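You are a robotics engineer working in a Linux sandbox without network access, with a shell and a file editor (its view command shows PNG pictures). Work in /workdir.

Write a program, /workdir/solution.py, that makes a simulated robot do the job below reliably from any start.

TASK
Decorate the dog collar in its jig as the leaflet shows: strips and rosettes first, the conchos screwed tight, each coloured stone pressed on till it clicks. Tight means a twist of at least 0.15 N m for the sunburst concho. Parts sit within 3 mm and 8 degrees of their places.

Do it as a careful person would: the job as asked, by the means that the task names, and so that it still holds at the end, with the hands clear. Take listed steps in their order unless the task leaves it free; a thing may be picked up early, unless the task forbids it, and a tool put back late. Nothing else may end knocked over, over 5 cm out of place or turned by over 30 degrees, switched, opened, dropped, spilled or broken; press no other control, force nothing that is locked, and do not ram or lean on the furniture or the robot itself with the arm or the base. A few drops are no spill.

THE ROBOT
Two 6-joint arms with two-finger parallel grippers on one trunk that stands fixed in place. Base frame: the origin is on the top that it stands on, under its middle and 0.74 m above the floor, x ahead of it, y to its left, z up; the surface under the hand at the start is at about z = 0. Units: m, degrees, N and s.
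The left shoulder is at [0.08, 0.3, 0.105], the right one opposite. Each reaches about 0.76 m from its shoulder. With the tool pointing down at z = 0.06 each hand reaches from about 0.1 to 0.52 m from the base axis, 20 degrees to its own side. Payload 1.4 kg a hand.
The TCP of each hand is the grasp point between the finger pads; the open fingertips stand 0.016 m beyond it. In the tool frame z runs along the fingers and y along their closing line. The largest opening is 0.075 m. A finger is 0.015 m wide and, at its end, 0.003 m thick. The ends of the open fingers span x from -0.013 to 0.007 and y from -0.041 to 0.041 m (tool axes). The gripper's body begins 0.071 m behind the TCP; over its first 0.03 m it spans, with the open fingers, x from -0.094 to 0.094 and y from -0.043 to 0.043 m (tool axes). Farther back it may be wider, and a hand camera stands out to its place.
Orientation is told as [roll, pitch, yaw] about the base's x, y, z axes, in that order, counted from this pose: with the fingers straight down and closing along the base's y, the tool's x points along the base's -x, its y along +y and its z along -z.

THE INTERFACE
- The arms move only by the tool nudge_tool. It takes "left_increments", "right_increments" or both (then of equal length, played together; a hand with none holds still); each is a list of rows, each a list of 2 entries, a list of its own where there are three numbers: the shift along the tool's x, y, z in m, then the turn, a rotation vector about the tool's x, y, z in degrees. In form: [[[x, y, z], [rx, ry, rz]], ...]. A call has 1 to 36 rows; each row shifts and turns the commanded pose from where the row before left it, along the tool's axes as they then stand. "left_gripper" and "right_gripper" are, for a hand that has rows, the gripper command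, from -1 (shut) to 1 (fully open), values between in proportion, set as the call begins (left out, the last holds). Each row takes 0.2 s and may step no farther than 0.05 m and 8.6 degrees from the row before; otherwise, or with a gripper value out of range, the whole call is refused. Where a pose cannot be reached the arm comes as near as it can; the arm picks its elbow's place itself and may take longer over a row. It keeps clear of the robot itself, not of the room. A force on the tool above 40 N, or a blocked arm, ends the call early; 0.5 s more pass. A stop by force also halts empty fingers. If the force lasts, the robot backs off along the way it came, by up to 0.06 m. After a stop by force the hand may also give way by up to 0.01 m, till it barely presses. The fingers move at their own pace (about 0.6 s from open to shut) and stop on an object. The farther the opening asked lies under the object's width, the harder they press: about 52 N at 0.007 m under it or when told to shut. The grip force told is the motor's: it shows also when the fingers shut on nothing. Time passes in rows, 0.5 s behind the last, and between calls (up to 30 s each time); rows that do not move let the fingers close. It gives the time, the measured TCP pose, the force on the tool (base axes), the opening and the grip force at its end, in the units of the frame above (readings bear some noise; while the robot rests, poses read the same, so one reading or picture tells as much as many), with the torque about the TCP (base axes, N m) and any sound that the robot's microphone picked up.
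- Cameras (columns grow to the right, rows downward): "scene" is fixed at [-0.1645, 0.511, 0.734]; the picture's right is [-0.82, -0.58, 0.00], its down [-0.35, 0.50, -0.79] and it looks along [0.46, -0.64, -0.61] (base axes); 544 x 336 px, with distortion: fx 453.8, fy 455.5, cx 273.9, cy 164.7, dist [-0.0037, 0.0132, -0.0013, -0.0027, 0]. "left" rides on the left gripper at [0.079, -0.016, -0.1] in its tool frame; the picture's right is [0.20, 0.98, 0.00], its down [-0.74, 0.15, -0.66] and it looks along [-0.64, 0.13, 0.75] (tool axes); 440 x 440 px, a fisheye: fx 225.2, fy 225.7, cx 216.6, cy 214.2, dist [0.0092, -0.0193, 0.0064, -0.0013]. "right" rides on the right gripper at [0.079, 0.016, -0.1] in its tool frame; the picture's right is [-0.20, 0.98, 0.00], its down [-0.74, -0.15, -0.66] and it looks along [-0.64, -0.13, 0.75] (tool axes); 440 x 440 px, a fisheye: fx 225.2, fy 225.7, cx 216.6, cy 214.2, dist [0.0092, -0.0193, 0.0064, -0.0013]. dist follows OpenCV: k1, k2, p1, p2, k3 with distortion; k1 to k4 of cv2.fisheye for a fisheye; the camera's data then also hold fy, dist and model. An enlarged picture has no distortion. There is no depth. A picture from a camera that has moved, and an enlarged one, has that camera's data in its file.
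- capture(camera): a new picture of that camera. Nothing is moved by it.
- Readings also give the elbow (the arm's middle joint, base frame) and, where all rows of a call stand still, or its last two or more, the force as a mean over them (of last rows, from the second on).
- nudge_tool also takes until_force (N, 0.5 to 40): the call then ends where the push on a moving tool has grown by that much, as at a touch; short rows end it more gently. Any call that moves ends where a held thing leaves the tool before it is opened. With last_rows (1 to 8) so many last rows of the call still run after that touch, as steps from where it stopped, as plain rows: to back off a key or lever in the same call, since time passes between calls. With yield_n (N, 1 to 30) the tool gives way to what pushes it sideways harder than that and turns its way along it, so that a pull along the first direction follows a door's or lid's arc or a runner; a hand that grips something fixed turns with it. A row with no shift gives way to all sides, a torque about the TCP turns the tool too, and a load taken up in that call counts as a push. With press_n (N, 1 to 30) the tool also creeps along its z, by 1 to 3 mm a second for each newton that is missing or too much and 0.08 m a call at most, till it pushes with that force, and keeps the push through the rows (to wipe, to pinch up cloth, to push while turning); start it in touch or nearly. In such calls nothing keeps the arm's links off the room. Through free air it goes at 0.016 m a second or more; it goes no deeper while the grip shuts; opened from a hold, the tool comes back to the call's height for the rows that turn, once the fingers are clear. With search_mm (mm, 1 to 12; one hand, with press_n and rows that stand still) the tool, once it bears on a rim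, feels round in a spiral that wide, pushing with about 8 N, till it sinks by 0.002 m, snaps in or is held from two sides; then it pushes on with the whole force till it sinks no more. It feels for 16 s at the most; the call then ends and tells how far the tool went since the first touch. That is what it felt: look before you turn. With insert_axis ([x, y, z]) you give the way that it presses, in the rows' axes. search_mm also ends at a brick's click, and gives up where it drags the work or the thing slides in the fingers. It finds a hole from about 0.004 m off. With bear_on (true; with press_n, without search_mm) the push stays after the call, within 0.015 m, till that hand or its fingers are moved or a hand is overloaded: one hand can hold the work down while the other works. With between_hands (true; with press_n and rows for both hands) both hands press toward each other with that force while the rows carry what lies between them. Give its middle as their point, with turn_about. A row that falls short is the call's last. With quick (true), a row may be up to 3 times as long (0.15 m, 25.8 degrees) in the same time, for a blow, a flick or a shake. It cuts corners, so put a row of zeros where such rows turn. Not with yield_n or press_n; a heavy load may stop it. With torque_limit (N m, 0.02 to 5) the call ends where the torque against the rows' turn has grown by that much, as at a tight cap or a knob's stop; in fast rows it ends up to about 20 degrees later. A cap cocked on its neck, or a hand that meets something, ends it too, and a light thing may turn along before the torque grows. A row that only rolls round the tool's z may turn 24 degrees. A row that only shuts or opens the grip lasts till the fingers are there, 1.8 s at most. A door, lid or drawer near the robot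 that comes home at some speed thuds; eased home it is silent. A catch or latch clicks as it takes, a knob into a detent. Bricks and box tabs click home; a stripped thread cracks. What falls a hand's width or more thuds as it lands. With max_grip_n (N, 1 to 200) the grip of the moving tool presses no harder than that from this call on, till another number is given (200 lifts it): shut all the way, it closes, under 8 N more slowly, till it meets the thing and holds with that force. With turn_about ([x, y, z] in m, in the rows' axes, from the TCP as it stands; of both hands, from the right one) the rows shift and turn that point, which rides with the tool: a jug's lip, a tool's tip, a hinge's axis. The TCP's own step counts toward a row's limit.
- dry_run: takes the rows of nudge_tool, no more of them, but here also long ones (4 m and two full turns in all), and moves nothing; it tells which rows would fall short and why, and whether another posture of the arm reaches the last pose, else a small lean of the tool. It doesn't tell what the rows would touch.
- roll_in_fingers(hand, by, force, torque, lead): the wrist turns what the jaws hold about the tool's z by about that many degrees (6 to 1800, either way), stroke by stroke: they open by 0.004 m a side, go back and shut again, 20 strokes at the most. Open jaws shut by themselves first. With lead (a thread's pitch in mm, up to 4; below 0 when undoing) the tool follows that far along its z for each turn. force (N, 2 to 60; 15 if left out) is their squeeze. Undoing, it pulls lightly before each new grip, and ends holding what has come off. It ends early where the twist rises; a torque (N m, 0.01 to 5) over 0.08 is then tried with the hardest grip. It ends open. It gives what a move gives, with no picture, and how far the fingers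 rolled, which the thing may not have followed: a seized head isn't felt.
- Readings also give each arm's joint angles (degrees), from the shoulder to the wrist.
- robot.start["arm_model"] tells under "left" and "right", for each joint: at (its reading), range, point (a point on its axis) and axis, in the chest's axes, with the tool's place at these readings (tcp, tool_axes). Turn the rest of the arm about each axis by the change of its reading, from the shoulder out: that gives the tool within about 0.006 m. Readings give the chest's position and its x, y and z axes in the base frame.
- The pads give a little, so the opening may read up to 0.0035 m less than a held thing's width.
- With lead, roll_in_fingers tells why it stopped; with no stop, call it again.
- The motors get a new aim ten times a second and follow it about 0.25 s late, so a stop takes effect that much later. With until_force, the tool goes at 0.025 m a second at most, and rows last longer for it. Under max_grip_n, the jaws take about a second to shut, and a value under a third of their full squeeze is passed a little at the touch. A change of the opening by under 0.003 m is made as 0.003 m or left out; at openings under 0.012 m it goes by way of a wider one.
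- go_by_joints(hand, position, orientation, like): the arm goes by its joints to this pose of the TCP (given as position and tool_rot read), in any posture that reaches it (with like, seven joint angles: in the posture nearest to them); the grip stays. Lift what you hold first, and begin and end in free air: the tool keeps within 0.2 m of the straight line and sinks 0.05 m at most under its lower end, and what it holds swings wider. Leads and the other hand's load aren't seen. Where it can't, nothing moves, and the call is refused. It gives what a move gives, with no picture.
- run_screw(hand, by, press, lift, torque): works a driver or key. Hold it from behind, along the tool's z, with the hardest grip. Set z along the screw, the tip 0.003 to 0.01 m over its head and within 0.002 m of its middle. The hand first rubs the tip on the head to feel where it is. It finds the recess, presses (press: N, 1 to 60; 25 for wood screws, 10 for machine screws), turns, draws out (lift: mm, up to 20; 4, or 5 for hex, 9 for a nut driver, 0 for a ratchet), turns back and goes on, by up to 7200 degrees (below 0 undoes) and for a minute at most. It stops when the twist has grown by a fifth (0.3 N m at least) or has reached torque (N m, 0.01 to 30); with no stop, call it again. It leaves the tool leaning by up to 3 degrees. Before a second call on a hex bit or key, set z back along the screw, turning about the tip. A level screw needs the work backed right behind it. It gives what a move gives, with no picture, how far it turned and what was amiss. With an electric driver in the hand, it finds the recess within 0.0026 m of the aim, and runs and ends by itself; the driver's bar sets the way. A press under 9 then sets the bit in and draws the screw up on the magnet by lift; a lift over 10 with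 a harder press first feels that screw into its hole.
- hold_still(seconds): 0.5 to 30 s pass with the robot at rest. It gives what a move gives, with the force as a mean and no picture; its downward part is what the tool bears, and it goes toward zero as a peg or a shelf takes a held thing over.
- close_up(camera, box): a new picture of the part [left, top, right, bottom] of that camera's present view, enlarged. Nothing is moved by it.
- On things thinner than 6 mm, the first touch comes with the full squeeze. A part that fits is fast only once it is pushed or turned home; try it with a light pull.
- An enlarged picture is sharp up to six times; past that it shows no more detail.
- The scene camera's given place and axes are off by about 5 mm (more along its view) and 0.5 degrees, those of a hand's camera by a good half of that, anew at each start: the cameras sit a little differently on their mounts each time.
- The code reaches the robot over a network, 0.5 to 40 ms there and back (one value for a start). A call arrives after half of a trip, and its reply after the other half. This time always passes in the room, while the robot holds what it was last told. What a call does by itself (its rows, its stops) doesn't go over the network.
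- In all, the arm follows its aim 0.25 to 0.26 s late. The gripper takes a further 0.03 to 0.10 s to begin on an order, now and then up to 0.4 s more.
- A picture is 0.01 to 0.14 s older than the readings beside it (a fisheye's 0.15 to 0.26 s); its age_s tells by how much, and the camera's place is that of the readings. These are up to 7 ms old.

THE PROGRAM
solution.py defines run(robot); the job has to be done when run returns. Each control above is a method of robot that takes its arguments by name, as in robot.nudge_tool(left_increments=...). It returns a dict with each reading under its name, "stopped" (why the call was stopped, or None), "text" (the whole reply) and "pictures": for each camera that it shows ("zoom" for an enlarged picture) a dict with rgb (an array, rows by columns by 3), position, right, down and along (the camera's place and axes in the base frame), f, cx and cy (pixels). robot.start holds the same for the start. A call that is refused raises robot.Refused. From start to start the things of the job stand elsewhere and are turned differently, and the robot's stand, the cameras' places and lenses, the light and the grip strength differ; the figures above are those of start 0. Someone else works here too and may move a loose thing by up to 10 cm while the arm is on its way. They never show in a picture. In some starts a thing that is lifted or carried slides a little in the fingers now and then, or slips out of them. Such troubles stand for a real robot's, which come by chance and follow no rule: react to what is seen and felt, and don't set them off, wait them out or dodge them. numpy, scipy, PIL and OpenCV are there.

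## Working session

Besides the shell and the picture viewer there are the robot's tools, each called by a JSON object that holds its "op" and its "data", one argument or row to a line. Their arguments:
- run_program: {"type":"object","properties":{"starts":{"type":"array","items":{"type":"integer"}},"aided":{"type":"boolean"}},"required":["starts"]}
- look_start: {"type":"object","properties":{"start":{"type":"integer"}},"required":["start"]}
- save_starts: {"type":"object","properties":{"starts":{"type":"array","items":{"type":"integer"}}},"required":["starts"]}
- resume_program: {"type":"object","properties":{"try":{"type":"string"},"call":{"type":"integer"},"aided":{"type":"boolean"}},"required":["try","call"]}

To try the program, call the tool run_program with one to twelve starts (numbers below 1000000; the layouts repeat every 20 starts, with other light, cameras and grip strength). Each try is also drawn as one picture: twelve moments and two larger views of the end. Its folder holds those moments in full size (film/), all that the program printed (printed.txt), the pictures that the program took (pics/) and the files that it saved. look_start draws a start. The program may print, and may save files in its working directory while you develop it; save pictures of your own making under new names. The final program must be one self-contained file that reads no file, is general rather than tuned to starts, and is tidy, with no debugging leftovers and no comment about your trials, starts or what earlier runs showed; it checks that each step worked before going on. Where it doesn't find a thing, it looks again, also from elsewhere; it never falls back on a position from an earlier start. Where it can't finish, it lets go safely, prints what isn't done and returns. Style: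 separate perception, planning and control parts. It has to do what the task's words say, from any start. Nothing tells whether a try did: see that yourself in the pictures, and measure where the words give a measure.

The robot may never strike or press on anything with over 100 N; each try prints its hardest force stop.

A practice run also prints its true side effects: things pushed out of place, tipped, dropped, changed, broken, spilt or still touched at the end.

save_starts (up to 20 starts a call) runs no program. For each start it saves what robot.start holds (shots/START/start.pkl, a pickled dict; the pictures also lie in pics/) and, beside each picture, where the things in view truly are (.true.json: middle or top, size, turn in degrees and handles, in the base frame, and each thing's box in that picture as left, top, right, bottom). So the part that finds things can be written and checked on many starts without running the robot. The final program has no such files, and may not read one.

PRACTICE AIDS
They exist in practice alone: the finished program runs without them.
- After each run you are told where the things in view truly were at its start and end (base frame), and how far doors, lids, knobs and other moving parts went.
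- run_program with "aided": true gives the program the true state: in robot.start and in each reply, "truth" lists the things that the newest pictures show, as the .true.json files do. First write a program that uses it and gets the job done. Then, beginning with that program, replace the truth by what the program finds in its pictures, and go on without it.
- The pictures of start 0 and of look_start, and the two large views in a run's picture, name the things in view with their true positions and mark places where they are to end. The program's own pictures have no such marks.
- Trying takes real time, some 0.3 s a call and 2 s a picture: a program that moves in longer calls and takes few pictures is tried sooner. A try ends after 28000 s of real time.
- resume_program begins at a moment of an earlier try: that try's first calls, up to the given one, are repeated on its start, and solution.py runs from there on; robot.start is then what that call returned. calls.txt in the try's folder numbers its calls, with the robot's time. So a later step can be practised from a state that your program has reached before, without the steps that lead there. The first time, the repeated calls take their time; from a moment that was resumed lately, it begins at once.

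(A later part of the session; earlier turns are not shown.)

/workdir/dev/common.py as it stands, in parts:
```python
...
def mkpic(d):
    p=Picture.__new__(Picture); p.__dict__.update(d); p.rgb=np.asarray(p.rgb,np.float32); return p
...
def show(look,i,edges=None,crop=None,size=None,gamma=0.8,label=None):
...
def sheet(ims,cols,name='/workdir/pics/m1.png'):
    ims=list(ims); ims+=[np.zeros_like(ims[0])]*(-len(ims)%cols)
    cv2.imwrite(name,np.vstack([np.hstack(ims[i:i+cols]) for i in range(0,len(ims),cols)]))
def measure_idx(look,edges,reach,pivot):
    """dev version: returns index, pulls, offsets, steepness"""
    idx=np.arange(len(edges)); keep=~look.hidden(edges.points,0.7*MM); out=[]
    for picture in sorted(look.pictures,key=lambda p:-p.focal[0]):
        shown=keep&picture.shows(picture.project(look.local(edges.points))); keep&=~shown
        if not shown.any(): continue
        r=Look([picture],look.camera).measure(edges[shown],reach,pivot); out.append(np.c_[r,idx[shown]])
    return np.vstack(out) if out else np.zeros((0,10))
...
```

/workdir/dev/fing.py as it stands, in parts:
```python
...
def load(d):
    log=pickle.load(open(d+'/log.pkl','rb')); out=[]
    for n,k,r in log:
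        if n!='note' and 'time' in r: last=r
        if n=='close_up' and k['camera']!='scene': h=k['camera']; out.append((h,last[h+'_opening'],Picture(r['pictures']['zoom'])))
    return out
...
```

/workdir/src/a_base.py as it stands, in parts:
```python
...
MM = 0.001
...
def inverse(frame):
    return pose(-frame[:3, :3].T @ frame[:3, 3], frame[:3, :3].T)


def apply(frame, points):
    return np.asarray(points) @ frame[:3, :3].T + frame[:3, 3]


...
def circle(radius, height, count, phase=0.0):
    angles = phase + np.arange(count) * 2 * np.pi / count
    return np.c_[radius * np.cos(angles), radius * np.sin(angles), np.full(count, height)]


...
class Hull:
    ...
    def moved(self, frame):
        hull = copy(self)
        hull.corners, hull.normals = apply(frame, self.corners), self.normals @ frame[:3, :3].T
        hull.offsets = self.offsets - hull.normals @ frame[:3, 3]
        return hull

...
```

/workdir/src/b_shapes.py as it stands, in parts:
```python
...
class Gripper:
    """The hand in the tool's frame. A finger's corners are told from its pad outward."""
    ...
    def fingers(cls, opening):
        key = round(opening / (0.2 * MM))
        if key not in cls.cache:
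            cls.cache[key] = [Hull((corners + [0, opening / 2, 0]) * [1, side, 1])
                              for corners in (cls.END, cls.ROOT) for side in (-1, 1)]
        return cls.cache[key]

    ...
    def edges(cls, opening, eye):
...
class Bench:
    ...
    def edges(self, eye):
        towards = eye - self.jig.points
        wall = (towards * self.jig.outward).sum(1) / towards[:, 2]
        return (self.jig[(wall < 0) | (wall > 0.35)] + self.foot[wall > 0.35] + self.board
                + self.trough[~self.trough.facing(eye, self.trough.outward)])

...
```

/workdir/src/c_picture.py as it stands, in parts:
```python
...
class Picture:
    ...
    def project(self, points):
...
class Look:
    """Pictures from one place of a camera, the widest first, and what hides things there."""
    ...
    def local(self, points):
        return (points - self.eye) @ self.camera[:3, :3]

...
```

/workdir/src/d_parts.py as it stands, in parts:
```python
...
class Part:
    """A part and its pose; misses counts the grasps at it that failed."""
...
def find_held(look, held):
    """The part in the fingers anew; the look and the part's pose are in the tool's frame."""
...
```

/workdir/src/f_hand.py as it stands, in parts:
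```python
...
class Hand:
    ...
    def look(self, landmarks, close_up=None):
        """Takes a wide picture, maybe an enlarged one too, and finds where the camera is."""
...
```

```bash
cd /workdir && sed -n 1,6p runs/019_start61/calls.txt | cut -c1-220; sed -n 190,205p runs/019_start61/calls.txt | cut -c1-200; ls runs/019_start60/pics | wc -l; du -sh runs/019_start60/pics; awk '{print $2}' runs/019_start60/calls.txt | sort | uniq -c
```

```text
1 1.6 s go_by_joints
2 3.3 s nudge_tool
3 3.4 s capture
4 4.2 s close_up
5 4.2 s close_up
6 5.0 s close_up
190 433.1 s nudge_tool
191 435.9 s nudge_tool
192 435.9 s capture
193 435.9 s close_up
194 439.0 s nudge_tool
195 440.7 s nudge_tool
196 440.7 s capture
197 440.7 s close_up
198 448.9 s nudge_tool
199 455.7 s nudge_tool
200 455.7 s capture
201 455.7 s close_up
202 463.5 s nudge_tool
203 464.4 s nudge_tool
204 466.0 s nudge_tool
205 468.9 s nudge_tool
1050
123M	runs/019_start60/pics
      1 1.4
      3 1002.6
      1 1010.4
      1 1012.9
      1 1015.0
      1 1016.3
      1 1018.6
      2 1023.1
      1 1023.2
      1 1030.4
      1 1037.1
      1 104.9
      1 1043.8
      2 1043.9
      3 105.6
      3 1051.6
      1 1053.3
      1 1054.7
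      1 1056.1
      1 1057.4
      1 1058.7
      1 1060.0
      1 1061.3
      1 1062.6
      1 1064.0
      1 1065.3
      1 1066.6
      1 1067.9
      1 1069.2
      1 1070.5
      1 1071.9
      1 1073.2
      1 1074.1
      1 1075.8
      1 1083.5
      2 1083.6
      1 1090.7
      1 1092.6
      1 1093.9
      1 1095.3
      1 1096.6
      1 1097.9
      1 1099.2
      2 11.0
      2 11.1
      1 11.8
      1 11.9
      1 1100.5
      1 1101.8
      1 1103.2
      1 1104.5
      1 1105.8
      1 1107.1
      1 1108.4
      1 1109.7
      1 1111.0
      1 1112.3
      1 1113.6
      1 1115.0
      1 1115.9
      1 1117.6
      1 112.7
      2 1125.3
      1 1125.4
      1 1132.5
      1 1134.4
      1 1135.7
      1 1137.1
      1 1138.4
      1 1139.7
      1 114.2
      1 1141.0
      1 1142.3
      1 1143.6
      1 1145.0
      1 1146.3
      1 1147.6
      1 1148.9
      1 1150.2
      1 1151.5
      1 1152.8
      1 1154.2
      1 1155.5
      1 1156.8
      1 1157.7
      1 1159.4
      3 116.9
      3 1167.2
      1 1174.2
      1 1176.3
      1 1177.6
      1 1179.2
      1 1180.5
      1 1181.9
      1 1183.2
      1 1184.5
      1 1185.8
      1 1187.1
      1 1188.4
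      1 1189.8
      1 119.9
      1 1191.1
      1 1192.4
      1 1193.7
      1 1195.0
      1 1196.3
      1 1197.7
      1 1199.0
      1 1199.9
      1 12.4
      1 1201.6
      3 1209.4
      3 121.7
      1 1216.5
      1 1218.8
      1 1220.1
      1 1221.5
      1 1222.8
      1 1224.1
      1 1225.4
      1 1226.7
      1 1228.0
      1 1229.3
      1 1230.7
      1 1232.0
      1 1233.3
      1 1234.6
      1 1235.9
      1 1237.2
      1 1238.5
      1 1239.8
      1 1241.2
      1 1242.1
      1 1243.8
      2 1251.5
      1 1251.6
      1 1258.6
      1 1260.7
      1 1262.0
      1 1263.4
      1 1264.7
      1 1266.0
      1 1267.3
      1 1268.7
      1 1270.0
      1 1271.3
      1 1272.6
      1 1273.9
      1 1275.2
      1 1276.5
      1 1277.9
      1 1279.2
      1 1280.5
      1 1281.8
      1 1283.1
      1 1284.0
      1 1285.7
      1 129.8
      3 1293.5
      1 1300.4
      1 1302.5
      1 1303.8
      1 1305.2
      1 1306.7
      1 1308.1
      1 1309.4
      1 1310.7
      1 1312.0
      1 1312.9
      1 1314.6
      2 1317.3
      1 1317.4
      1 1322.3
      1 1324.6
      3 1326.4
      1 1327.3
      1 1329.5
      1 1331.3
      1 1340.4
      3 1347.1
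      1 1355.0
      1 1357.3
      1 1359.4
      3 136.6
      1 1360.7
      1 1363.0
      3 1369.9
      1 1373.1
      1 1373.8
      3 1380.9
      1 1388.9
      1 1393.4
      1 1394.9
      3 1397.6
      1 1398.6
      2 14.4
      1 1401.4
      3 1402.9
      1 1403.9
      1 1413.4
      1 1420.1
      2 1420.2
      1 1428.0
      1 1430.5
      1 1432.6
      1 1434.0
      1 1436.3
      1 144.4
      3 1443.6
      1 145.5
      1 1451.1
      1 1457.8
      3 1464.5
      1 147.8
      3 1472.6
      1 1480.7
      3 1488.0
      1 149.1
      1 1490.9
      1 1492.2
      1 1493.6
      1 1494.9
      1 1496.2
      1 1497.5
      1 1498.8
      1 15.3
      1 15.4
      1 1500.1
      1 1501.5
      1 1502.8
      1 1504.1
      1 1505.4
      1 1506.7
      1 1508.0
      1 1509.3
      1 151.5
      1 1510.7
      1 1512.0
      1 1512.9
      1 1514.4
      2 1522.1
      1 1522.2
      1 1529.4
      1 1531.5
      1 1532.8
      1 1534.2
      1 1535.5
      1 1536.9
      1 1538.2
      1 1539.5
      1 1540.8
      1 1542.1
      1 1543.4
      1 1544.7
      1 1546.1
      1 1547.4
      1 1548.7
      3 155.7
      1 1550.0
      1 1551.3
      1 1552.6
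      1 1553.9
      1 1554.9
      1 1556.6
      3 1564.3
      1 1571.6
      1 1573.5
      1 1574.9
      1 1576.2
      1 1577.6
      1 1578.9
      1 1580.2
      1 1581.5
      1 1582.8
      1 1584.2
      1 1585.5
      1 1586.8
      1 1588.1
      1 1589.4
      1 1590.8
      1 1592.1
      1 1593.4
      1 1594.7
      1 1596.0
      1 1596.9
      1 1598.6
      3 1606.4
      1 1613.8
      1 1615.7
      1 1617.0
      1 1618.4
      1 1619.7
      1 162.9
      1 1621.0
      1 1622.3
      1 1623.6
      1 1625.0
      1 1626.3
      1 1627.6
      1 1628.9
      1 1630.2
      1 1631.5
      1 1632.9
      1 1634.2
      1 1635.5
      1 1636.8
      1 1638.1
      1 1639.0
      1 1640.8
      3 1648.5
      1 1655.8
      1 1657.8
      1 1659.1
      1 1660.5
      1 1661.8
      1 1663.1
      1 1664.4
      1 1665.7
      1 1667.1
      1 1668.4
      1 1669.7
      1 1671.1
      1 1672.4
      1 1673.7
      1 1675.0
      1 1676.3
      1 1677.7
      1 1679.0
      1 1680.3
      1 1681.2
      1 1682.9
      1 169.7
      3 1690.7
      1 1698.0
      1 17.9
      1 1700.1
      1 1701.4
      1 1702.8
      1 1704.1
      1 1705.4
      1 1706.7
      1 1708.0
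      1 1709.4
      1 1710.7
      1 1712.0
      1 1713.3
      1 1714.6
      1 1716.0
      1 1717.3
      1 1718.6
      1 1719.9
      1 1721.2
      1 1722.5
      1 1723.4
      1 1725.2
      3 1732.9
      1 1740.2
      1 1742.3
      1 1743.7
      1 1745.1
      1 1746.6
      1 1747.9
      1 1749.2
      1 1750.5
      1 1751.8
      1 1753.1
      1 1754.4
      1 1755.8
      1 1756.7
      1 1758.2
      3 176.4
      3 1760.9
      1 1769.0
      3 1770.8
      1 1779.6
      3 1786.3
      1 1794.3
      1 1797.6
      1 1799.3
      1 18.0
      1 1800.6
      1 1802.9
      3 1807.4
      1 1814.7
      1 1821.6
      2 1828.3
      1 1828.4
      3 1836.2
      1 184.2
      2 184.9
      1 1844.3
      1 185.0
      3 1851.6
      1 1860.1
      1 1867.4
      2 1867.5
      1 1875.5
      3 1882.8
      1 1886.1
      1 1886.8
      3 1889.1
      1 1897.0
      1 1901.3
      1 1903.1
      3 1905.8
      1 1908.6
      2 1910.7
      1 1910.8
      1 1912.0
      1 192.0
      1 1922.5
      3 1929.2
      1 193.7
      1 1937.1
      1 1940.7
      1 1942.4
      1 1943.7
      1 1946.0
      3 1948.1
      1 1955.7
      1 196.4
      2 196.5
      1 1962.4
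      3 1969.1
      3 1977.2
      1 1984.1
      1 1988.2
      1 1989.5
      1 1991.2
      2 1993.9
      1 1994.0
      1 1998.7
      1 2000.2
      2 2000.3
      1 2001.5
      1 201.2
      1 2011.5
      3 2018.3
      3 202.9
      1 2026.2
      1 2029.4
      1 203.7
      1 2031.1
      1 2032.4
      1 2034.7
      3 2038.8
      1 2046.4
      1 2053.1
      3 2059.9
      1 2063.5
      1 2064.3
      3 2066.5
      1 2074.9
      1 2079.0
      1 2080.8
      3 2083.5
      1 2086.2
      3 2087.9
      1 2096.2
      2 21.4
      3 2103.0
      1 2110.9
      1 2114.2
      1 2115.9
      1 2117.3
      1 2119.6
      1 212.4
      3 2121.6
      1 2129.4
      1 2136.2
      3 2142.9
      1 2151.0
      2 2151.1
      1 2159.4
      3 2166.7
      1 2175.1
      3 2182.4
      3 219.2
      1 2190.7
      2 2198.0
      1 2198.1
      1 2201.8
      1 2202.5
      1 2204.5
      2 2204.6
      1 2212.8
      1 2217.0
      1 2218.7
      3 2221.4
      1 2222.6
      1 2226.4
      1 2228.1
      2 2228.2
      1 2237.0
      2 2243.7
      1 2243.8
      1 2251.7
      1 2255.2
      1 2256.9
      1 2258.2
      1 2260.5
      3 2262.5
      1 227.0
      1 227.9
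      1 2270.3
      1 2277.0
      3 2283.8
      3 2291.8
      1 230.2
      1 2300.3
      1 2307.6
      2 2307.7
      1 231.5
      1 2316.0
      2 2323.3
      1 2323.4
      1 233.8
      1 2331.8
      1 2339.1
      2 2339.2
      1 2342.8
      1 2343.5
      1 2346.0
      2 2346.1
      1 2354.3
      1 2359.2
      3 236.2
      1 2360.9
      1 2363.6
      2 2363.7
      1 2366.1
      3 2367.6
      1 2368.7
      1 2378.4
      1 2385.1
      2 2385.2
      1 2393.1
      1 2396.6
      1 2398.3
      1 2399.6
      1 2401.9
      3 2403.9
      1 2411.4
      1 2418.1
      3 2424.8
      3 243.5
      1 2433.3
      2 2434.2
      1 2434.3
      1 2442.8
      3 2450.2
      1 2458.7
      3 2466.1
      1 2474.8
      3 2482.1
      1 2485.6
      1 2486.3
      2 2488.5
      1 2488.6
      1 2496.8
      2 25.7
      1 2500.9
      1 2502.7
      3 2505.4
      1 2508.2
      3 2509.9
      3 251.4
      1 2518.4
      2 2525.1
      1 2525.2
      1 2533.2
      1 2536.9
      1 2538.6
      1 2539.9
      1 2542.2
      3 2544.2
      1 2552.0
      1 2558.7
      3 2565.4
      3 2573.7
      1 258.8
      1 2582.2
      3 2589.5
      1 2597.8
      1 26.5
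      1 260.6
      3 2605.1
      1 2613.4
      3 2620.8
      1 2624.5
      1 2625.2
      2 2627.6
      1 2627.7
      1 263.2
      2 263.3
      1 2636.1
      1 2640.6
      1 2642.1
      3 2644.8
      1 2647.2
      1 2648.9
      2 2649.0
      1 2657.9
      3 2664.6
      1 267.7
      1 2672.6
      1 2676.1
      1 2677.8
      1 2679.1
      1 2681.4
      3 2683.4
      2 269.4
      1 269.5
      1 2691.4
      1 2698.1
      1 27.5
      1 2704.8
      2 2704.9
      1 2713.4
      3 2714.1
      1 2722.2
      2 2729.5
      1 2729.6
      1 2737.9
      3 2745.3
      1 2753.9
      3 2761.2
      1 2764.5
      1 2765.2
      2 2767.7
      1 2767.8
      1 277.7
      1 2776.2
      1 2780.6
      1 2782.3
      3 2785.0
      1 2787.3
      3 2789.0
      1 2797.5
      3 2804.2
      1 2812.2
      1 2815.7
      1 2817.5
      1 2818.8
      1 2821.1
      3 2823.1
      1 2830.6
      1 2837.3
      3 284.5
      1 2844.0
      2 2844.1
      1 2852.4
      3 2853.1
      1 2861.8
      3 2869.1
      1 2877.7
      3 2885.0
      1 2893.6
      3 2900.9
      1 2904.8
      1 2905.5
      2 2907.9
      1 2908.0
      1 2916.3
      1 292.4
      1 2921.0
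      1 2922.7
      3 2925.4
      1 2927.6
      3 2929.3
      1 293.3
      1 2937.8
      2 2944.5
      1 2944.6
      1 295.6
      1 2952.6
      1 2956.3
      1 2958.0
      1 2959.3
      1 296.9
      1 2961.6
      3 2963.7
      1 2971.6
      1 2978.3
      3 2985.0
      1 299.2
      3 2992.9
      2 3.3
      1 30.6
      1 3001.2
      2 3008.5
      1 3008.6
      1 3017.1
      3 3024.4
      3 303.0
      1 3032.9
      3 3040.2
      1 3044.0
      1 3044.7
      3 3047.2
      1 3055.6
      1 3060.3
      1 3062.0
      3 3064.8
      1 3067.5
      3 3069.1
      1 3077.7
      3 3084.4
      1 3092.4
      1 3095.7
      1 3097.4
      1 3098.7
      1 310.2
      1 3101.0
      2 3103.0
      1 3103.1
      1 3111.1
      1 3117.8
      3 3124.5
      3 3133.0
      1 3141.7
      3 3149.0
      1 3157.6
      1 316.9
      2 3164.9
      1 3165.0
      1 3173.3
      3 3180.6
      1 3184.1
      1 3184.8
      3 3187.4
      1 3195.7
      1 3199.4
      1 3201.1
      3 3203.8
      1 3206.6
      3 3208.1
      1 3209.1
      1 3211.1
      1 3221.5
      3 3228.2
      3 323.6
      1 3236.1
      1 3239.4
      1 3241.2
      1 3242.5
      1 3244.8
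      2 3246.6
      1 3246.7
      1 3254.6
      1 3261.3
      3 3268.0
      3 3276.0
      1 3284.4
      3 3291.7
      1 3299.7
      2 33.4
      3 3307.0
      1 331.5
      1 3315.2
      2 332.2
      1 332.3
      1 3322.5
      2 3322.6
      1 3326.1
      1 3326.8
      3 3329.2
      1 3337.6
      1 3341.1
      1 3342.8
      1 3345.5
      2 3345.6
      1 3348.2
      3 3349.9
      1 3350.8
      1 3360.2
      3 3367.0
      1 3374.9
      1 3378.1
      1 3379.8
      1 3381.1
      1 3383.4
      2 3385.2
      1 3385.3
      1 339.5
      1 3393.0
      1 3399.8
      2 34.5
      3 3406.5
      1 341.2
      3 3414.6
      1 3422.8
      3 3430.1
      1 3438.1
      3 344.0
      3 3445.4
      1 3453.8
      3 3461.1
      1 3464.6
      1 3465.3
      3 3467.8
      1 3476.0
      1 348.3
      1 3480.5
      1 3482.2
      3 3484.9
      1 3487.5
      3 3489.0
      3 349.8
      1 3497.1
      1 35.5
      1 35.6
      2 3503.8
      1 3503.9
      1 3511.7
      1 3515.0
      1 3516.8
      1 3518.1
      1 3520.4
      1 3522.3
      2 3522.4
      1 3530.2
      1 3536.9
      1 3543.6
      2 3543.7
      1 3551.8
      3 3552.8
      1 3560.8
      3 3568.1
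      1 3576.1
      1 358.1
      3 3583.4
      1 3591.3
      2 3598.6
      1 3598.7
      1 3601.9
      1 3602.6
      3 3605.7
      1 3613.9
      1 3616.8
      1 3618.5
      3 3621.2
      1 3624.4
      3 3626.2
      1 3634.4
      3 364.8
      3 3641.2
      1 3649.1
      1 3652.4
      1 3654.1
      1 3655.4
      1 3657.7
      1 3659.7
      2 3659.8
      1 3667.2
      1 3673.9
      3 3680.7
      3 3688.8
      1 3696.9
      2 3704.2
      1 3704.3
      1 3712.2
      2 3719.5
      1 3719.6
      1 372.5
      1 3727.6
      3 3734.9
      1 3738.2
      1 3738.9
      1 374.8
      3 3741.6
      1 3749.8
      1 3754.3
      1 3756.0
      3 3758.8
      1 376.1
      1 3762.2
      1 3763.9
      1 3766.8
      2 3767.5
      1 3769.0
      1 3771.4
      1 3778.8
      1 378.4
      3 387.2
      2 39.8
      1 395.0
      1 398.7
      1 4.2
      1 4.3
      2 40.4
      1 400.4
      3 403.2
      1 407.6
      3 409.1
      1 409.8
      1 415.2
      2 416.7
      1 416.8
      1 425.5
      2 43.2
      2 43.3
      2 432.2
      1 432.3
      1 44.4
      1 440.2
      1 440.9
      1 443.2
      1 444.5
      1 446.8
      3 450.4
      1 457.6
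      1 464.3
      1 47.3
      3 471.0
      1 478.9
      3 479.8
      1 487.7
      3 495.0
      1 5.0
      1 5.1
      1 5.2
      1 5.3
      1 5.4
      1 5.5
      1 5.6
      1 502.9
      1 51.5
      3 510.2
      1 518.1
      3 525.4
      1 528.5
      1 529.2
      1 53.2
      2 53.3
      3 531.5
      1 539.4
      1 543.5
      1 545.2
      3 547.9
      1 548.7
      1 550.1
      1 551.5
      1 552.7
      1 553.9
      1 557.9
      3 559.6
      1 560.3
      1 561.8
      1 570.7
      3 577.5
      1 585.3
      1 586.0
      1 588.4
      1 589.7
      1 592.0
      3 595.4
      1 602.6
      1 609.3
      1 61.5
      1 616.0
      2 616.1
      1 624.0
      3 624.9
      1 632.5
      1 634.2
      2 636.9
      1 637.0
      1 640.0
      3 641.5
      1 642.1
      1 650.8
      3 657.5
      1 665.3
      1 667.8
      1 669.9
      1 671.2
      1 673.6
      1 68.2
      2 68.3
      3 680.8
      1 687.9
      1 694.6
      2 7.6
      3 701.4
      1 709.5
      3 710.4
      1 712.0
      1 713.3
      1 714.6
      1 715.9
      1 717.2
      1 718.5
      1 719.9
      1 721.2
      1 722.5
      1 723.8
      1 725.1
      1 726.4
      1 727.7
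      1 729.0
      1 730.4
      1 731.7
      1 732.6
      1 734.3
      2 742.0
      1 742.1
      1 749.0
      1 751.1
      1 752.4
      1 753.7
      1 755.0
      1 756.4
      1 757.7
      1 759.0
      1 76.1
      1 76.8
      1 760.3
      1 761.6
      1 762.9
      1 764.2
      1 765.5
      1 766.9
      1 768.2
      1 769.5
      1 770.8
      1 772.1
      1 773.4
      1 774.3
      1 776.0
      3 783.8
      1 79.1
      1 790.8
      1 792.9
      1 794.2
      1 795.6
      1 796.9
      1 798.2
      1 799.5
      2 8.2
      1 80.4
      1 800.8
      1 802.1
      1 803.5
      1 804.8
      1 806.1
      1 807.4
      1 808.7
      1 810.0
      1 811.3
      1 812.6
      1 814.0
      1 815.3
      1 816.2
      1 817.7
      1 82.7
      2 825.4
      1 825.5
      1 832.4
      1 834.3
      1 835.6
      1 836.9
      1 838.3
      1 839.6
      1 840.9
      1 842.2
      1 843.5
      1 844.8
      1 846.1
      1 847.5
      1 848.8
      1 850.1
      1 851.4
      1 852.7
      1 854.0
      1 855.4
      1 856.7
      1 857.6
      1 859.3
      3 867.0
      1 874.0
      1 875.9
      1 877.2
      1 878.6
      1 879.9
      1 881.2
      1 882.5
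      1 883.9
      1 885.2
      1 886.5
      1 887.8
      1 889.1
      1 890.4
      1 891.7
      1 893.0
      1 894.4
      1 895.7
      1 897.0
      1 898.3
      1 899.2
      1 9.0
      3 90.0
      1 900.9
      3 908.7
      1 915.7
      1 917.9
      1 919.2
      1 920.5
      1 921.8
      1 923.2
      1 924.5
      1 925.8
      1 927.1
      1 928.4
      1 929.7
      1 931.0
      1 932.4
      1 933.7
      1 935.0
      1 936.3
      1 937.6
      1 938.9
      1 940.2
      1 941.2
      1 942.9
      3 950.6
      1 957.6
      1 959.5
      1 960.8
      1 962.2
      1 963.7
      1 965.0
      1 966.3
      1 967.6
      1 968.9
      3 97.0
      1 970.2
      1 971.5
      1 972.5
      1 974.2
      3 976.9
      1 983.8
      1 985.9
      1 987.6
      2 987.7
      1 995.9
```

```bash
cd /workdir && tail -2 runs/019_start61/printed.txt | cut -c1-200; awk '/DONE the silver concho -54/{f=1} f{print; c++} c>100{exit}' runs/019_start60/verbose.txt | cut -c1-150
```

```text
Not done: the teal rosette -54 mm from the middle; the silver concho +54 mm from the middle; the silver concho +0 mm from the middle; the silver concho -54 mm from the middle; the blue stone +160 mm f
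calls 425 sim 992.4 real 963
863 DONE the silver concho -54 mm from the middle t=1761
863 GRASP stone 0.16 ('right', 'blue stone [ 120.3 -273.7    0.0] t0', '[ 120.3 -273.7   18.2] [-60   0   0]', 0.026, 1.5) 0.5s
864   travel r 3 [ 120.3 -273.7   43.2] [-60   0   0] err [-9.1  2.1  2.8]
867   look r [ 3.3  2.0  3.3  0.6 -0.2  0.3] 1.00
867   refresh True blue stone [ 120.5 -274.4    0.0] t0
867 GRASP stone 0.16 ('right', 'blue stone [ 120.5 -274.4    0.0] t0', '[ 120.5 -274.4   18.2] [-45   0   0]', 0.026, 1.0) 0.4s
869   settle [-9.7  3.0  0.1  0.4  0.1  0.3] F [-0.4  0.0 -0.4]
871   look r [-0.7 -0.7 -0.5  0.3  0.1 -0.3] 1.00
871   refresh True blue stone [ 120.7 -274.4    0.0] t0
873   glide [-8.5  0.9  0.5  0.1  0.1 -0.0] F [0.7 0.0 1.4]
875   shut 200 0.0152 51.9
877   travel r 3 [ -7.3 159.5  53.4] [0 0 0] err [-5.2  3.1  3.4]
879   look r [-0.8 -0.6 -5.7 -1.0  0.7 -0.2] 0.87
879   held firm 0.55 [-0.6 -0.6 -0.0 -0.3  1.1 -0.2] [-7.1 -0.6 18.0]
879   collar [ 0.6  1.1 -0.2  0.0 -0.5 -0.1] 0.70
879   PART at [-7.0  0.3 33.2] tilt 1.5
879   on strip [ 0.1  0.5 -0.6  0.2 -0.2  0.3] 0.66
882   settle [-5.0  0.9 -3.2 -0.2  0.1  0.2] F [-0.2  0.0 -0.1]
884   look r [-1.5  0.5 -0.2 -0.1  0.3  0.1] 0.89
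884   held firm 0.66 [-0.5  0.0  0.0 -0.5 -4.0  0.0] [-8.0 -0.5 18.0]
884   collar [ 0.5  1.2  0.2  0.1 -0.4 -0.1] 0.76
884   PART at [-5.6  1.4 20.9] tilt 4.1
885   glide [-7.9  0.3 -2.2 -0.3  0.4  0.5] F [-0.2 -0.3  0.9]
887   look r [-0.1 -0.4  0.1 -0.0  0.3 -0.0] 0.85
887   held firm 0.58 [-0.1 -0.1  0.0 -0.0 -1.2  0.1] [-8.2 -0.5 18.0]
887   collar [ 0.6  1.1  0.3  0.0 -0.3 -0.2] 0.70
887   PART at [-8.1 -0.1 16.0] tilt 0.9
889   swirl [-7.8 -1.0 -1.4 -0.5  0.5  0.4] F [-0.1 -0.9  0.3]
891   look r [ 0.1  0.2 -0.1 -0.1  0.1 -0.0] 0.89
891   held firm 0.51 [-0.0 -0.0  0.0 -0.0  0.1  0.1] slid 0.67 [-2.1 -0.5  3.0  0.0  1.1  0.1] [-10.2  -1.0  21.0]
891   collar [ 0.6  1.0  0.4 -0.0 -0.1 -0.2] 0.76
891   PART at [-6.3 -1.4 13.8] tilt 1.4
893   swirl [-5.6  1.4 -1.8 -0.1  0.1  0.3] F [-0.2  0.6  0.6]
895   look r [ 1.1  0.0 -0.1  0.2 -0.3 -0.1] 0.88
895   held firm 0.65 [ 0.0 -0.0  0.0  0.1 -0.2  0.1] [-10.2  -1.0  21.0]
895   collar [ 0.4  1.0  0.3 -0.0 -0.3 -0.1] 0.68
895   PART at [-4.2  1.5 16.9] tilt 0.6
897   swirl [-6.5  0.1 -3.0 -0.3  0.1  0.1] F [ 0.3 -0.7 -0.3]
899   look r [-0.3 -0.0 -0.1 -0.1  0.1  0.1] 0.88
899   held firm 0.58 [ 0.0 -0.1  0.0  0.1 -0.0  0.1] [-10.1  -1.0  21.0]
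899   collar [ 0.5  0.9  0.2  0.0 -0.2 -0.1] 0.67
899   PART at [-6.9  0.1 15.7] tilt 0.2
899 TROUBLE the stone didn't find its pin
901 REST [ 71.9 161.1  30.3] [0 6 0] 0.3275825805161249 0.4s
902   travel r 3 [ 71.9 161.1  45.3] [0 6 0] err [-3.1  0.1  6.4]
904   look r [ 0.5  1.2  2.3  0.2 -0.7  0.0] 0.97
904   held firm 0.56 [0.2 0.0 0.0 0.1 3.5 0.1] [-9.6 -1.0 21.0]
906   glide [-2.3 -2.3 -3.1 -0.5  0.3  0.1] F [-0.9 -0.2 -0.8]
910   look r [ 1.7 -0.1 -1.9  0.2 -0.1 -0.2] 0.97
910   refresh True blue stone [ 75.5 156.9   8.1] t0
910 GRASP stone 0.16 ('right', 'blue stone [ 75.5 156.9   8.1] t0', '[ 75.4 156.7  26.2] [0 0 0]', 0.026, 1.1) 0.6s
911   travel r 1 [ 75.4 156.7  51.2] [0 0 0] err [-5.0 -0.7 -6.1]
914   look r [-1.4 -0.6  0.5 -0.2  0.3  0.1] 0.94
914   refresh True blue stone [ 75.6 157.0   8.1] t0
915   discover stone [ 91.8 206.7] None 0.18
915 GRASP stone 0.16 ('right', 'blue stone [ 75.6 157.0   8.1] t0', '[ 75.5 156.8  26.2] [0 0 0]', 0.026, 1.1) 0.9s
917   settle [-2.7 -0.7 -0.7 -0.1  0.1  0.2] F [ 0.4 -0.4 -0.2]
919   look r [-0.1 -0.1  0.5 -0.0 -0.0  0.1] 0.96
919   refresh True blue stone [ 75.6 156.9   8.1] t0
921   glide [-3.2 -0.0 -0.1 -0.0 -0.0 -0.0] F [0.0 1.7 0.7]
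923   shut 200 0.015 52.2
925   travel r 3 [ -2.8 160.5  54.6] [0 0 1] err [-2.2 -2.8 -5.3]
927   look r [-0.8  1.1 -0.0 -0.5  0.3  0.2] 0.91
927   held firm 0.56 [ 0.8 -0.1  0.0 -0.5 -1.3 -0.0] [-2.6  0.0 17.2]
927   collar [ 1.1  1.8 -0.9  0.1 -0.6 -0.1] 0.78
927   PART at [-4.2 -3.1 33.0] tilt 1.1
927   on strip [ 0.1  0.5 -0.6  0.0 -0.4  0.3] 0.69
930   settle [-1.7  1.5 -0.3  0.2 -0.1 -0.0] F [0.6 0.3 0.2]
932   look r [ 0.3 -0.7 -1.4  0.2  0.1 -0.2] 0.90
932   held firm 0.68 [ 0.1 -0.1  0.0 -0.1  1.6  0.1] [-2.3  0.0 17.2]
932   collar [ 1.0  1.8 -0.7 -0.1 -0.6 -0.1] 0.69
932   PART at [-1.7  0.7 22.8] tilt 1.5
933   glide [-1.4  1.3 -0.4  0.4 -0.4 -0.1] F [0.4 0.1 1.2]
935   look r [-0.3  0.1  0.4 -0.1  0.1  0.0] 0.89
935   held firm 0.58 [-0.2 -0.1  0.1 -0.5 -2.9  0.0] [-2.8  0.1 17.2]
935   collar [ 0.2  1.7 -0.8 -0.1 -0.5 -0.0] 0.71
935   PART at [-0.3  1.5 18.3] tilt 4.3
936   glide [-1.4  1.4  1.1  0.6 -0.4 -0.1] F [1.1 1.5 2.7]
937 HEARD snap
942   look r [ 1.0  0.8 -0.9  0.1  0.2 -0.2] 0.89
942   collar [ 0.1  1.5 -1.0 -0.1 -0.5 -0.0] 0.64
942   on stone [ 0.2  0.2  0.6  0.0 -1.0  0.0] 0.53
942 DONE the blue stone +160 mm from the middle t=1994
942 GRASP stone 0.128 ('right', 'red stone [ 196.5 -199.8   -0.0] t0', '[ 196.4 -199.8   18.2] [0 0 0]', 0.026, 1.5) 0.4s
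943   travel r 3 [ 196.4 -199.8   43.2] [0 0 0] err [-6.6  1.1  5.2]
946   look r [ 4.1  0.8  1.2  0.1 -0.1 -0.0] 0.99
946   refresh True red stone [ 195.4 -201.2   -0.0] t0
947   discover stone [ 249.5 -281.0] None 0.17
947 GRASP stone 0.128 ('right', 'red stone [ 195.4 -201.2   -0.0] t0', '[ 195.4 -201.2   18.2] [0 0 0]', 0.026, 0.7) 0.7s
949   settle [-8.0  0.6  0.4  0.1 -0.1 -0.1] F [-0.2 -0.3 -0.3]
951   look r [-0.4 -0.6  0.1  0.1  0.1 -0.1] 0.96
951   refresh True red stone [ 195.5 -200.9   -0.0] t0
953   glide [-8.9 -0.1  0.4 -0.2  0.1  0.1] F [ 0.1 -0.3 -0.6]
955   shut 200 0.0147 52.0
957   travel r 3 [ -9.0 129.3  54.2] [0 0 0] err [-3.2  0.4  2.6]
959   look r [-5.5 -1.0 -1.5 -0.2  0.1  0.2] 0.87
959   held firm 0.51 [ 0.2 -0.2  0.0  0.1 -4.1  0.1] slid 0.63 [-0.4 -0.4  0.7  0.2 -4.9  0.3] [-9.7 -0.4 18.6]
959   collar [-0.1  1.6 -0.4 -0.0 -0.6 -0.0] 0.58
959   PART at [-7.8 -0.8 37.1] tilt 5.2
959   on strip [ 0.2  0.6 -0.5 -0.2  0.1  0.2] 0.70
962   settle [-3.5 -0.6 -0.9 -0.1 -0.1  0.1] F [-0.1  1.2  0.4]
```

```bash
cd /workdir && awk '$1>=215 && $1<=865' runs/019_start60/verbose.txt | grep "travel\|settle\|DONE\|TROUBLE\|stroke\| on " | cut -c1-110 | sed 's/ F \[.*//' | head -100
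```

```text
232 TROUBLE the rosette didn't find its pin
235   travel r 3 [78.4 -0.0 39.8] [0 0 0] err [-2.8  2.3  5.2]
249   travel r 3 [79.7 -2.0 49.6] [30  0  0] err [-2.6  1.4  4.0]
256   settle [-0.9 -0.5 -0.5 -0.1  0.3 -0.2]
264   travel r 3 [ -2.1 -52.5  54.0] [-29   0   0] err [-2.3  1.3  2.8]
269   settle [-1.4  0.3  0.8  0.2 -0.2  0.1]
280   on rosette [-0.3 -0.1 -0.7  0.1  0.1  0.5] 0.83
280 DONE the teal rosette -54 mm from the middle t=637
281   travel r 3 [ 65.2 -61.6  52.0] [0 0 0] err [-2.8  1.9  4.2]
287   settle [-3.3  0.0  0.4  0.0  0.2  0.1]
295   travel r 3 [ 1.1 53.3 56.1] [171   0   0] err [-3.0 -1.3  1.9]
297   on rosette [-0.6  0.7 -0.6 -0.1 -0.1  0.2] 0.95
300   settle [-0.9  0.6 -0.4  0.2 -0.1 -0.1]
323   stroke h=17.1 [3, 5, 8, 2, 3, 4, 5, 3, -1, 7, 7, 2, 5, 2, 8, 4] 0.0255
327   on concho [  0.0   0.1   2.8   0.1  -0.1 -13.3] 0.66
328   settle [-1.1  1.0  0.0  0.2 -0.3 -0.1]
347   stroke h=19.2 [-1, 4, 5, 7, 6, 6, 7, 2, 6, 10, 3, 6, 5, 5, 1, 5, 6] 0.0255
351   on concho [ 0.1  0.1  2.3  0.1 -0.4 16.1] 0.64
352   settle [-2.3 -1.3 -0.2 -0.3 -0.1  0.1]
371   stroke h=18.7 [-2, 1, 6, 7, 2, 3, 7, 6, 3, 5, 5, 6, 4, 3, 5, 4, 5] 0.0255
375   on concho [  0.1   0.0   1.7   0.1  -0.1 -13.8] 0.66
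376   settle [-2.8 -0.5  0.0 -0.1 -0.0 -0.1]
395   stroke h=18.1 [-3, 4, 3, 6, 7, 2, 3, 6, 2, 5, 5, 4, 2, 6, 4, 5, 5] 0.0255
399   on concho [  0.0   0.1   1.2   0.1  -0.1 -13.7] 0.67
400   settle [-2.6 -0.3 -0.1 -0.1 -0.1  0.1]
419   stroke h=17.6 [0, 7, 6, 5, 4, 5, 4, 7, 6, 3, 3, 5, 5, 5, 6, 5, 6] 0.0255
423   on concho [  0.0   0.0   0.7   0.1  -0.1 -12.2] 0.68
424   settle [-3.0 -1.6 -0.1 -0.2 -0.1  0.1]
443   stroke h=17.1 [-4, 7, 4, 6, 8, 4, 7, 2, 3, 5, 3, 5, 6, 8, 5, 7, 5] 0.0255
447   on concho [ 0.1  0.0  0.2  0.1 -0.1 16.7] 0.68
448   settle [-2.3 -0.7 -0.1 -0.0 -0.1  0.1]
459   stroke h=16.6 [-2, 17, 20, 24, 29, 32, 40] 0.0253
463   on concho [ -0.1  -0.1  -0.1  -0.3   0.4 -13.9] 0.84
463 DONE the silver concho +54 mm from the middle t=977
464   travel r 3 [  56.0 -209.0  140.0] [0 0 0] err [-6.8 -3.6  1.9]
465   travel l 3 [ 67.0 339.3  44.0] [0 0 0] err [1.4 0.9 2.8]
470   settle [ 0.4 -0.7 -0.1 -0.0 -0.1 -0.2]
478   travel l 3 [-1.4 -1.8 56.1] [37  0  0] err [ 2.8 -1.3  7.2]
480   on rosette [ 0.3  0.0 -0.4 -3.8  0.8  0.4] 0.63
483   settle [-0.3 -0.1 -1.4  0.1  0.0  0.1]
505   stroke h=17.1 [5, -1, 3, 5, -1, 6, 6, 4, 6, 5, 9, 7, 4, 4, 8, 7] 0.0255
509   on concho [ 0.0 -0.1  2.5  0.0  0.1  2.5] 0.73
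510   settle [-1.1  0.1 -2.1  0.2  0.2 -0.3]
529   stroke h=18.9 [-2, 5, 6, 5, 5, 7, 7, 4, 3, 4, 2, 4, 5, 11, 8, 7, 9] 0.0255
533   on concho [ 0.1 -0.1  1.9  0.1  0.4  2.1] 0.76
534   settle [ 0.1  1.6 -0.2  0.0 -0.0 -0.2]
553   stroke h=18.3 [-3, 4, 7, 3, 5, 4, 6, 8, 3, 6, 7, 5, 6, 6, 5, 6, 7] 0.0255
557   on concho [ 0.0 -0.1  1.4  0.2  0.4  1.4] 0.76
558   settle [ 0.4  0.6  1.2 -0.0 -0.1  0.2]
577   stroke h=17.8 [-5, 7, 4, 3, 10, 2, 6, 5, 6, 2, 3, 6, 5, 4, 9, 5, 4] 0.0255
581   on concho [ 0.0 -0.1  0.9  0.1  0.3  1.1] 0.76
582   settle [-0.5  1.0 -0.3 -0.1  0.2 -0.2]
601   stroke h=17.3 [-1, 7, 3, 9, 10, 8, 5, 10, 6, 9, 4, 6, 6, 8, 7, 2, 4] 0.0255
605   on concho [ 0.0 -0.1  0.3  0.1  0.3  0.9] 0.73
606   settle [-0.7  2.1  0.4  0.2  0.1 -0.3]
625   stroke h=16.7 [1, 9, 3, 4, 5, 3, 0, 6, 8, 2, 5, 8, 3, 5, 2, 3, 12] 0.0255
629   on concho [-0.0 -0.1 -0.1  0.1  0.1  1.4] 0.76
630   settle [-0.3  0.5  1.9 -0.1 -0.1 -0.0]
639   stroke h=16.3 [3, 23, 23, 27, 40] 0.0253
643   on concho [ -0.0  -0.0  -0.2   0.1   0.1 -21.2] 0.89
643 DONE the silver concho +0 mm from the middle t=1317
644   travel l 3 [ 56.0 409.0 140.0] [0 0 0] err [1.5 0.9 0.5]
645   travel r 3 [  45.3 -325.4   44.0] [0 0 0] err [-7.0 -3.1 10.7]
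653   settle [-4.6 -1.4  4.0  0.2 -0.4 -0.1]
661   travel r 3 [  3.2 -53.4  59.2] [159   0   0] err [-4.9 -3.3  4.7]
663   on rosette None 0.50
663 TROUBLE the teal rosette -54 mm from the middle isn't seen in its place
666   travel r 3 [ 75.8 -59.9  44.0] [0 0 0] err [-4.2  2.4  4.2]
676   travel r 1 [ 76.5 -59.3  52.1] [0 0 0] err [-5.1 -0.1 -4.7]
682   settle [-3.5  1.8 -1.8 -0.1  0.0  0.2]
690   travel r 3 [  1.8 -51.9  55.2] [174   0   1] err [-3.4 -1.1  0.5]
692   on rosette [ 0.1  0.1 -0.7  0.1  0.1  0.9] 0.81
695   settle [-2.8  1.1  0.1  0.1 -0.0  0.2]
722   stroke h=17.1 [4, 5, 5, 7, 5, 4, 6, 7, 4, 2, 6, 7, 4, 2, 8, 5, 6] 0.0255
726   on concho [-0.0 -0.1  2.8  0.1 -0.3  0.1] 0.70
727   settle [-6.6 -0.5 -0.9 -0.4 -0.1 -0.1]
746   stroke h=19.2 [4, 4, 5, 2, 6, 4, 9, 7, 9, 5, 7, 9, 1, 0, 5, 8, 2] 0.0253
750   on concho [-0.1 -0.0  2.2  0.1 -0.0  4.6] 0.67
751   settle [-5.0  0.7 -0.5 -0.2 -0.2 -0.0]
770   stroke h=18.6 [0, 6, 4, 5, 7, 9, 6, 4, 7, 6, 5, 1, 8, 5, 6, 1, 6] 0.0255
774   on concho [-0.0 -0.1  1.7  0.1 -0.2 13.1] 0.74
775   settle [-4.6  1.3 -0.5 -0.0 -0.1  0.1]
794   stroke h=18.1 [-3, 1, 3, 9, 3, 6, 5, 7, 9, 8, 8, 3, 4, 3, 0, 4, 7] 0.026
798   on concho [ -0.0  -0.1   1.3  -0.1   0.0 -10.5] 0.74
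799   settle [-5.4  1.0 -0.3 -0.3 -0.1  0.1]
818   stroke h=17.7 [-6, 4, 6, 9, 4, 7, 6, 8, 8, 4, 6, 4, 4, 9, 3, 4, 2] 0.0255
822   on concho [-0.1 -0.1  0.6  0.0 -0.1 -3.4] 0.74
823   settle [-5.4  1.7 -0.5 -0.1 -0.0  0.2]
842   stroke h=17.0 [-4, 3, 9, 6, 7, 6, 9, 5, 9, 12, 4, 8, 4, 5, 7, -1, 1] 0.0255
846   on concho [-0.0 -0.1  0.1  0.1 -0.1 -1.5] 0.74
847   settle [-6.0  3.0 -0.4  0.1 -0.1  0.0]
859   stroke h=16.5 [-2, 16, 16, 19, 19, 28, 27, 35] 0.0253
863   on concho [-0.2 -0.2 -0.1  0.0  0.3 -3.5] 0.80
863 DONE the silver concho -54 mm from the middle t=1761
864   travel r 3 [ 120.3 -273.7   43.2] [-60   0   0] err [-9.1  2.1  2.8]
```

```bash
cd /workdir && ls -d runs/01[5-8]* | tr '\n' ' '; for d in runs/016* runs/017*; do echo -n "$(basename $d) $(tail -1 $d/calls.txt | cut -c1-14) $(stat -c %y $d/solution.py | cut -c12-19) $(stat -c %y $d/printed.txt | cut -c12-19); "; done | cut -c1-1500; free -m | head -2
```

```text
runs/015_start2 runs/016_start40 runs/016_start41 runs/016_start42 runs/016_start43 runs/016_start44 runs/016_start45 runs/016_start46 runs/016_start47 runs/016_start48 runs/016_start49 runs/017_start50 runs/017_start51 runs/017_start52 runs/017_start53 runs/017_start54 runs/017_start55 runs/017_start56 runs/017_start57 runs/017_start58 runs/017_start59 runs/018_start0 016_start40 49 32.0 s nudg 22:04:24 22:05:23; 016_start41 49 31.2 s nudg 22:04:24 22:05:20; 016_start42 49 31.4 s nudg 22:04:53 22:05:50; 016_start43 50 31.7 s nudg 22:05:25 22:06:15; 016_start44 48 30.0 s nudg 22:04:25 22:05:21; 016_start45 74 36.5 s dry_ 22:05:24 22:06:11; 016_start46 49 31.2 s nudg 22:04:56 22:05:52; 016_start47 49 30.2 s nudg 22:04:54 22:05:49; 016_start48 48 30.5 s nudg 22:04:25 22:05:22; 016_start49 49 29.8 s nudg 22:04:55 22:05:50; 017_start50 47 33.5 s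 nudg 22:11:26 22:12:18; 017_start51 48 32.4 s nudg 22:11:32 22:12:23; 017_start52 50 30.3 s nudg 22:11:06 22:12:02; 017_start53 48 31.4 s nudg 22:11:02 22:11:58; 017_start54 48 30.4 s nudg 22:11:30 22:12:19; 017_start55 48 32.0 s nudg 22:11:55 22:12:37; 017_start56 48 31.8 s nudg 22:11:58 22:12:37; 017_start57 49 30.0 s nudg 22:11:04 22:11:58; 017_start58 47 30.9 s nudg 22:11:35 22:12:24; 017_start59 48 32.6 s nudg 22:11:00 22:11:58; 
               total        used        free      shared  buff/cache   available
Mem:            3984         308        3743          13         113        3676
```

```bash
cd /workdir && awk '$1>=195 && $1<=280' runs/019_start60/verbose.txt | grep "settle\|glide\|swirl\|PART\|held\|shut\|TROUBLE" | cut -c1-130 | head -40
```

```text
201   settle [-1.8 -0.2 -2.3 -0.0 -0.0  0.0] F [-0.9 -0.6 -0.5]
205   glide [-1.3 -0.2  1.0 -0.0 -0.1 -0.0] F [ 1.0 -0.3  1.7]
207   shut 15 0.0343 13.5
211   held firm 1.0 [-0.3  0.1  0.0 -0.0  0.2 -0.3] [-1.5  0.1 16.7]
211   PART at [-6.0  3.4 36.3] tilt 0.5
214   settle [-2.8  2.3 -0.5 -0.0 -0.3 -0.2] F [ 0.8 -0.1  1.4]
216   held firm 0.99 [ 0.0 -0.0  0.0  0.0 -0.1 -0.0] [-1.6  0.1 16.7]
216   PART at [-2.0  1.6 24.8] tilt 1.0
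218   glide [-2.7  2.3  3.8  0.3 -0.0 -0.1] F [0.2 0.4 2.4]
220   held firm 0.99 [ 0.0 -0.0  0.0  0.0 -0.5 -0.0] [-1.6  0.1 16.7]
220   PART at [-3.1  2.5 22.8] tilt 1.0
222   swirl [-3.4  2.6  3.5  0.4  0.1 -0.2] F [-0.9  0.7  2.8]
224   held firm 0.99 [-0.0  0.0 -0.0 -0.1 -0.3 -0.0] [-1.6  0.1 16.6]
224   PART at [-3.7  2.9 22.8] tilt 1.0
226   swirl [-3.5  3.1  3.5  0.5  0.3 -0.4] F [-1.1 -0.8  2.8]
228   held firm 0.99 [ 0.0 -0.0  0.0  0.0 -0.3  0.0] [-1.6  0.1 16.6]
228   PART at [-3.6  3.2 22.8] tilt 0.7
230   swirl [-3.6  2.9  3.4  0.6  0.3 -0.3] F [0.8 0.0 3.3]
232   held firm 0.99 [ 0.0 -0.0  0.0  0.0 -0.2 -0.0] [-1.6  0.0 16.6]
232   PART at [-3.6  2.9 22.7] tilt 0.8
232 TROUBLE the rosette didn't find its pin
237   held firm 1.0 [-0.0 -0.0  0.0 -0.0  0.1  0.0] [-1.6  0.0 16.7]
239   glide [-0.4 -0.5  1.5  0.3  0.3 -0.2] F [-0.4  0.3  0.8]
256   settle [-0.9 -0.5 -0.5 -0.1  0.3 -0.2] F [1.1 2.2 0.2]
260   glide [-1.2 -0.7  0.6 -0.1  0.2  0.1] F [2.2 0.8 0.2]
262   shut 15 0.0343 13.8
266   held firm 1.0 [ 0.2  0.0  0.0  0.0 -0.6 -0.1] [-1.8  0.1 16.3]
266   PART at [-3.3  2.3 41.0] tilt 1.4
269   settle [-1.4  0.3  0.8  0.2 -0.2  0.1] F [-0.3 -0.6  0.2]
271   held firm 0.99 [-0.0  0.0  0.0  0.0 -0.2 -0.0] [-1.8  0.1 16.3]
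271   PART at [-0.7 -0.6 25.9] tilt 1.6
273   glide [-0.6  0.4  1.6  0.1 -0.3 -0.1] F [1.1 0.5 0.2]
275   held firm 0.95 [ 0.0  0.0  0.0 -0.1 -0.1 -0.0] [-1.8  0.1 16.3]
275   PART at [-0.8  1.3 20.7] tilt 1.7
276   glide [-0.5  0.8  0.9  0.2 -0.0 -0.3] F [-1.0  0.1 -0.7]
```

```bash
cd /workdir && cat >> dev/common.py <<'EOF'
def stream(run):
    out=[]
    with open(glob.glob('/workdir/runs/%s/looks.pkl'%run)[0],'rb') as f:
        while True:
            try: out.append(pickle.load(f))
            except Exception: break
    return out
def SH(name,colour): return {'strip':Strip,'concho':Concho,'rosette':Rosette,'stone':Stone}[name](colour)
def pics_of(k): return [mkpic(dict(d,rgb=cv2.imdecode(d['rgb'],1))) for d in k['pics']]
def blockers_of(k): return [(s,inverse(k['mount'])) for s in Gripper.fingers(k['opening'])+[Gripper.BODY]]
def look_of(k,held=True):
    b=blockers_of(k)
    if held and k['held']: b.append((SH(*k['held'][:2]).solid,inverse(k['mount'])@k['held'][2]))
    return Look(pics_of(k),k['camera'],b)
def hand_look(k): return Look(pics_of(k),k['mount'],blockers_of(k))
def show2(look,i,edges,pivot,crop,size,reach=0.2*MM,label=None):
    """edges that match in green, the others in red"""
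    p=look.pictures[i]; im=show(look,i,None,crop,size,0.6,label)
    c=p.project(look.local(crop[0])); r=crop[1]*p.focal[0]/np.linalg.norm(crop[0]-look.eye); o=np.round(c-r); s=size/int(2*r)
    m=measure_idx(look,edges,reach,pivot)
    for row in m:
        u=(p.project(look.local(edges.points[int(row[9])]))-o+.5)*s-.5; ok=abs(row[6])<0.9 and row[7]>3
        if abs(u).max()<3000: cv2.circle(im,tuple(np.round(u*8).astype(int)),9,(0,255,0) if ok else (0,0,255),-1,cv2.LINE_AA,3)
    return im
EOF
cat > dev/h1.py <<'EOF'
from common import *
K=[k for k in stream('019_start60') if k['held'] and k['held'][0]=='stone']
print(len(K)); ims=[]
for n in (879,884,891,927,935,959,1010,1100):
    k=min(K,key=lambda k:abs(k['n']-n)); l=hand_look(k); held=Part(SH(*k['held'][:2]),k['held'][2])
    f=find_held(l,held) or held
    e=f.shape.edges(apply(inverse(f.frame),l.eye)).moved(f.frame)
    ims.append(show2(l,-1,e,f.middle,(f.middle,0.016),300,label='%d %.2f'%(k['n'],find_held.info[1])))
sheet(ims,4)
EOF
cd dev && python3 h1.py
```

```text
97
```

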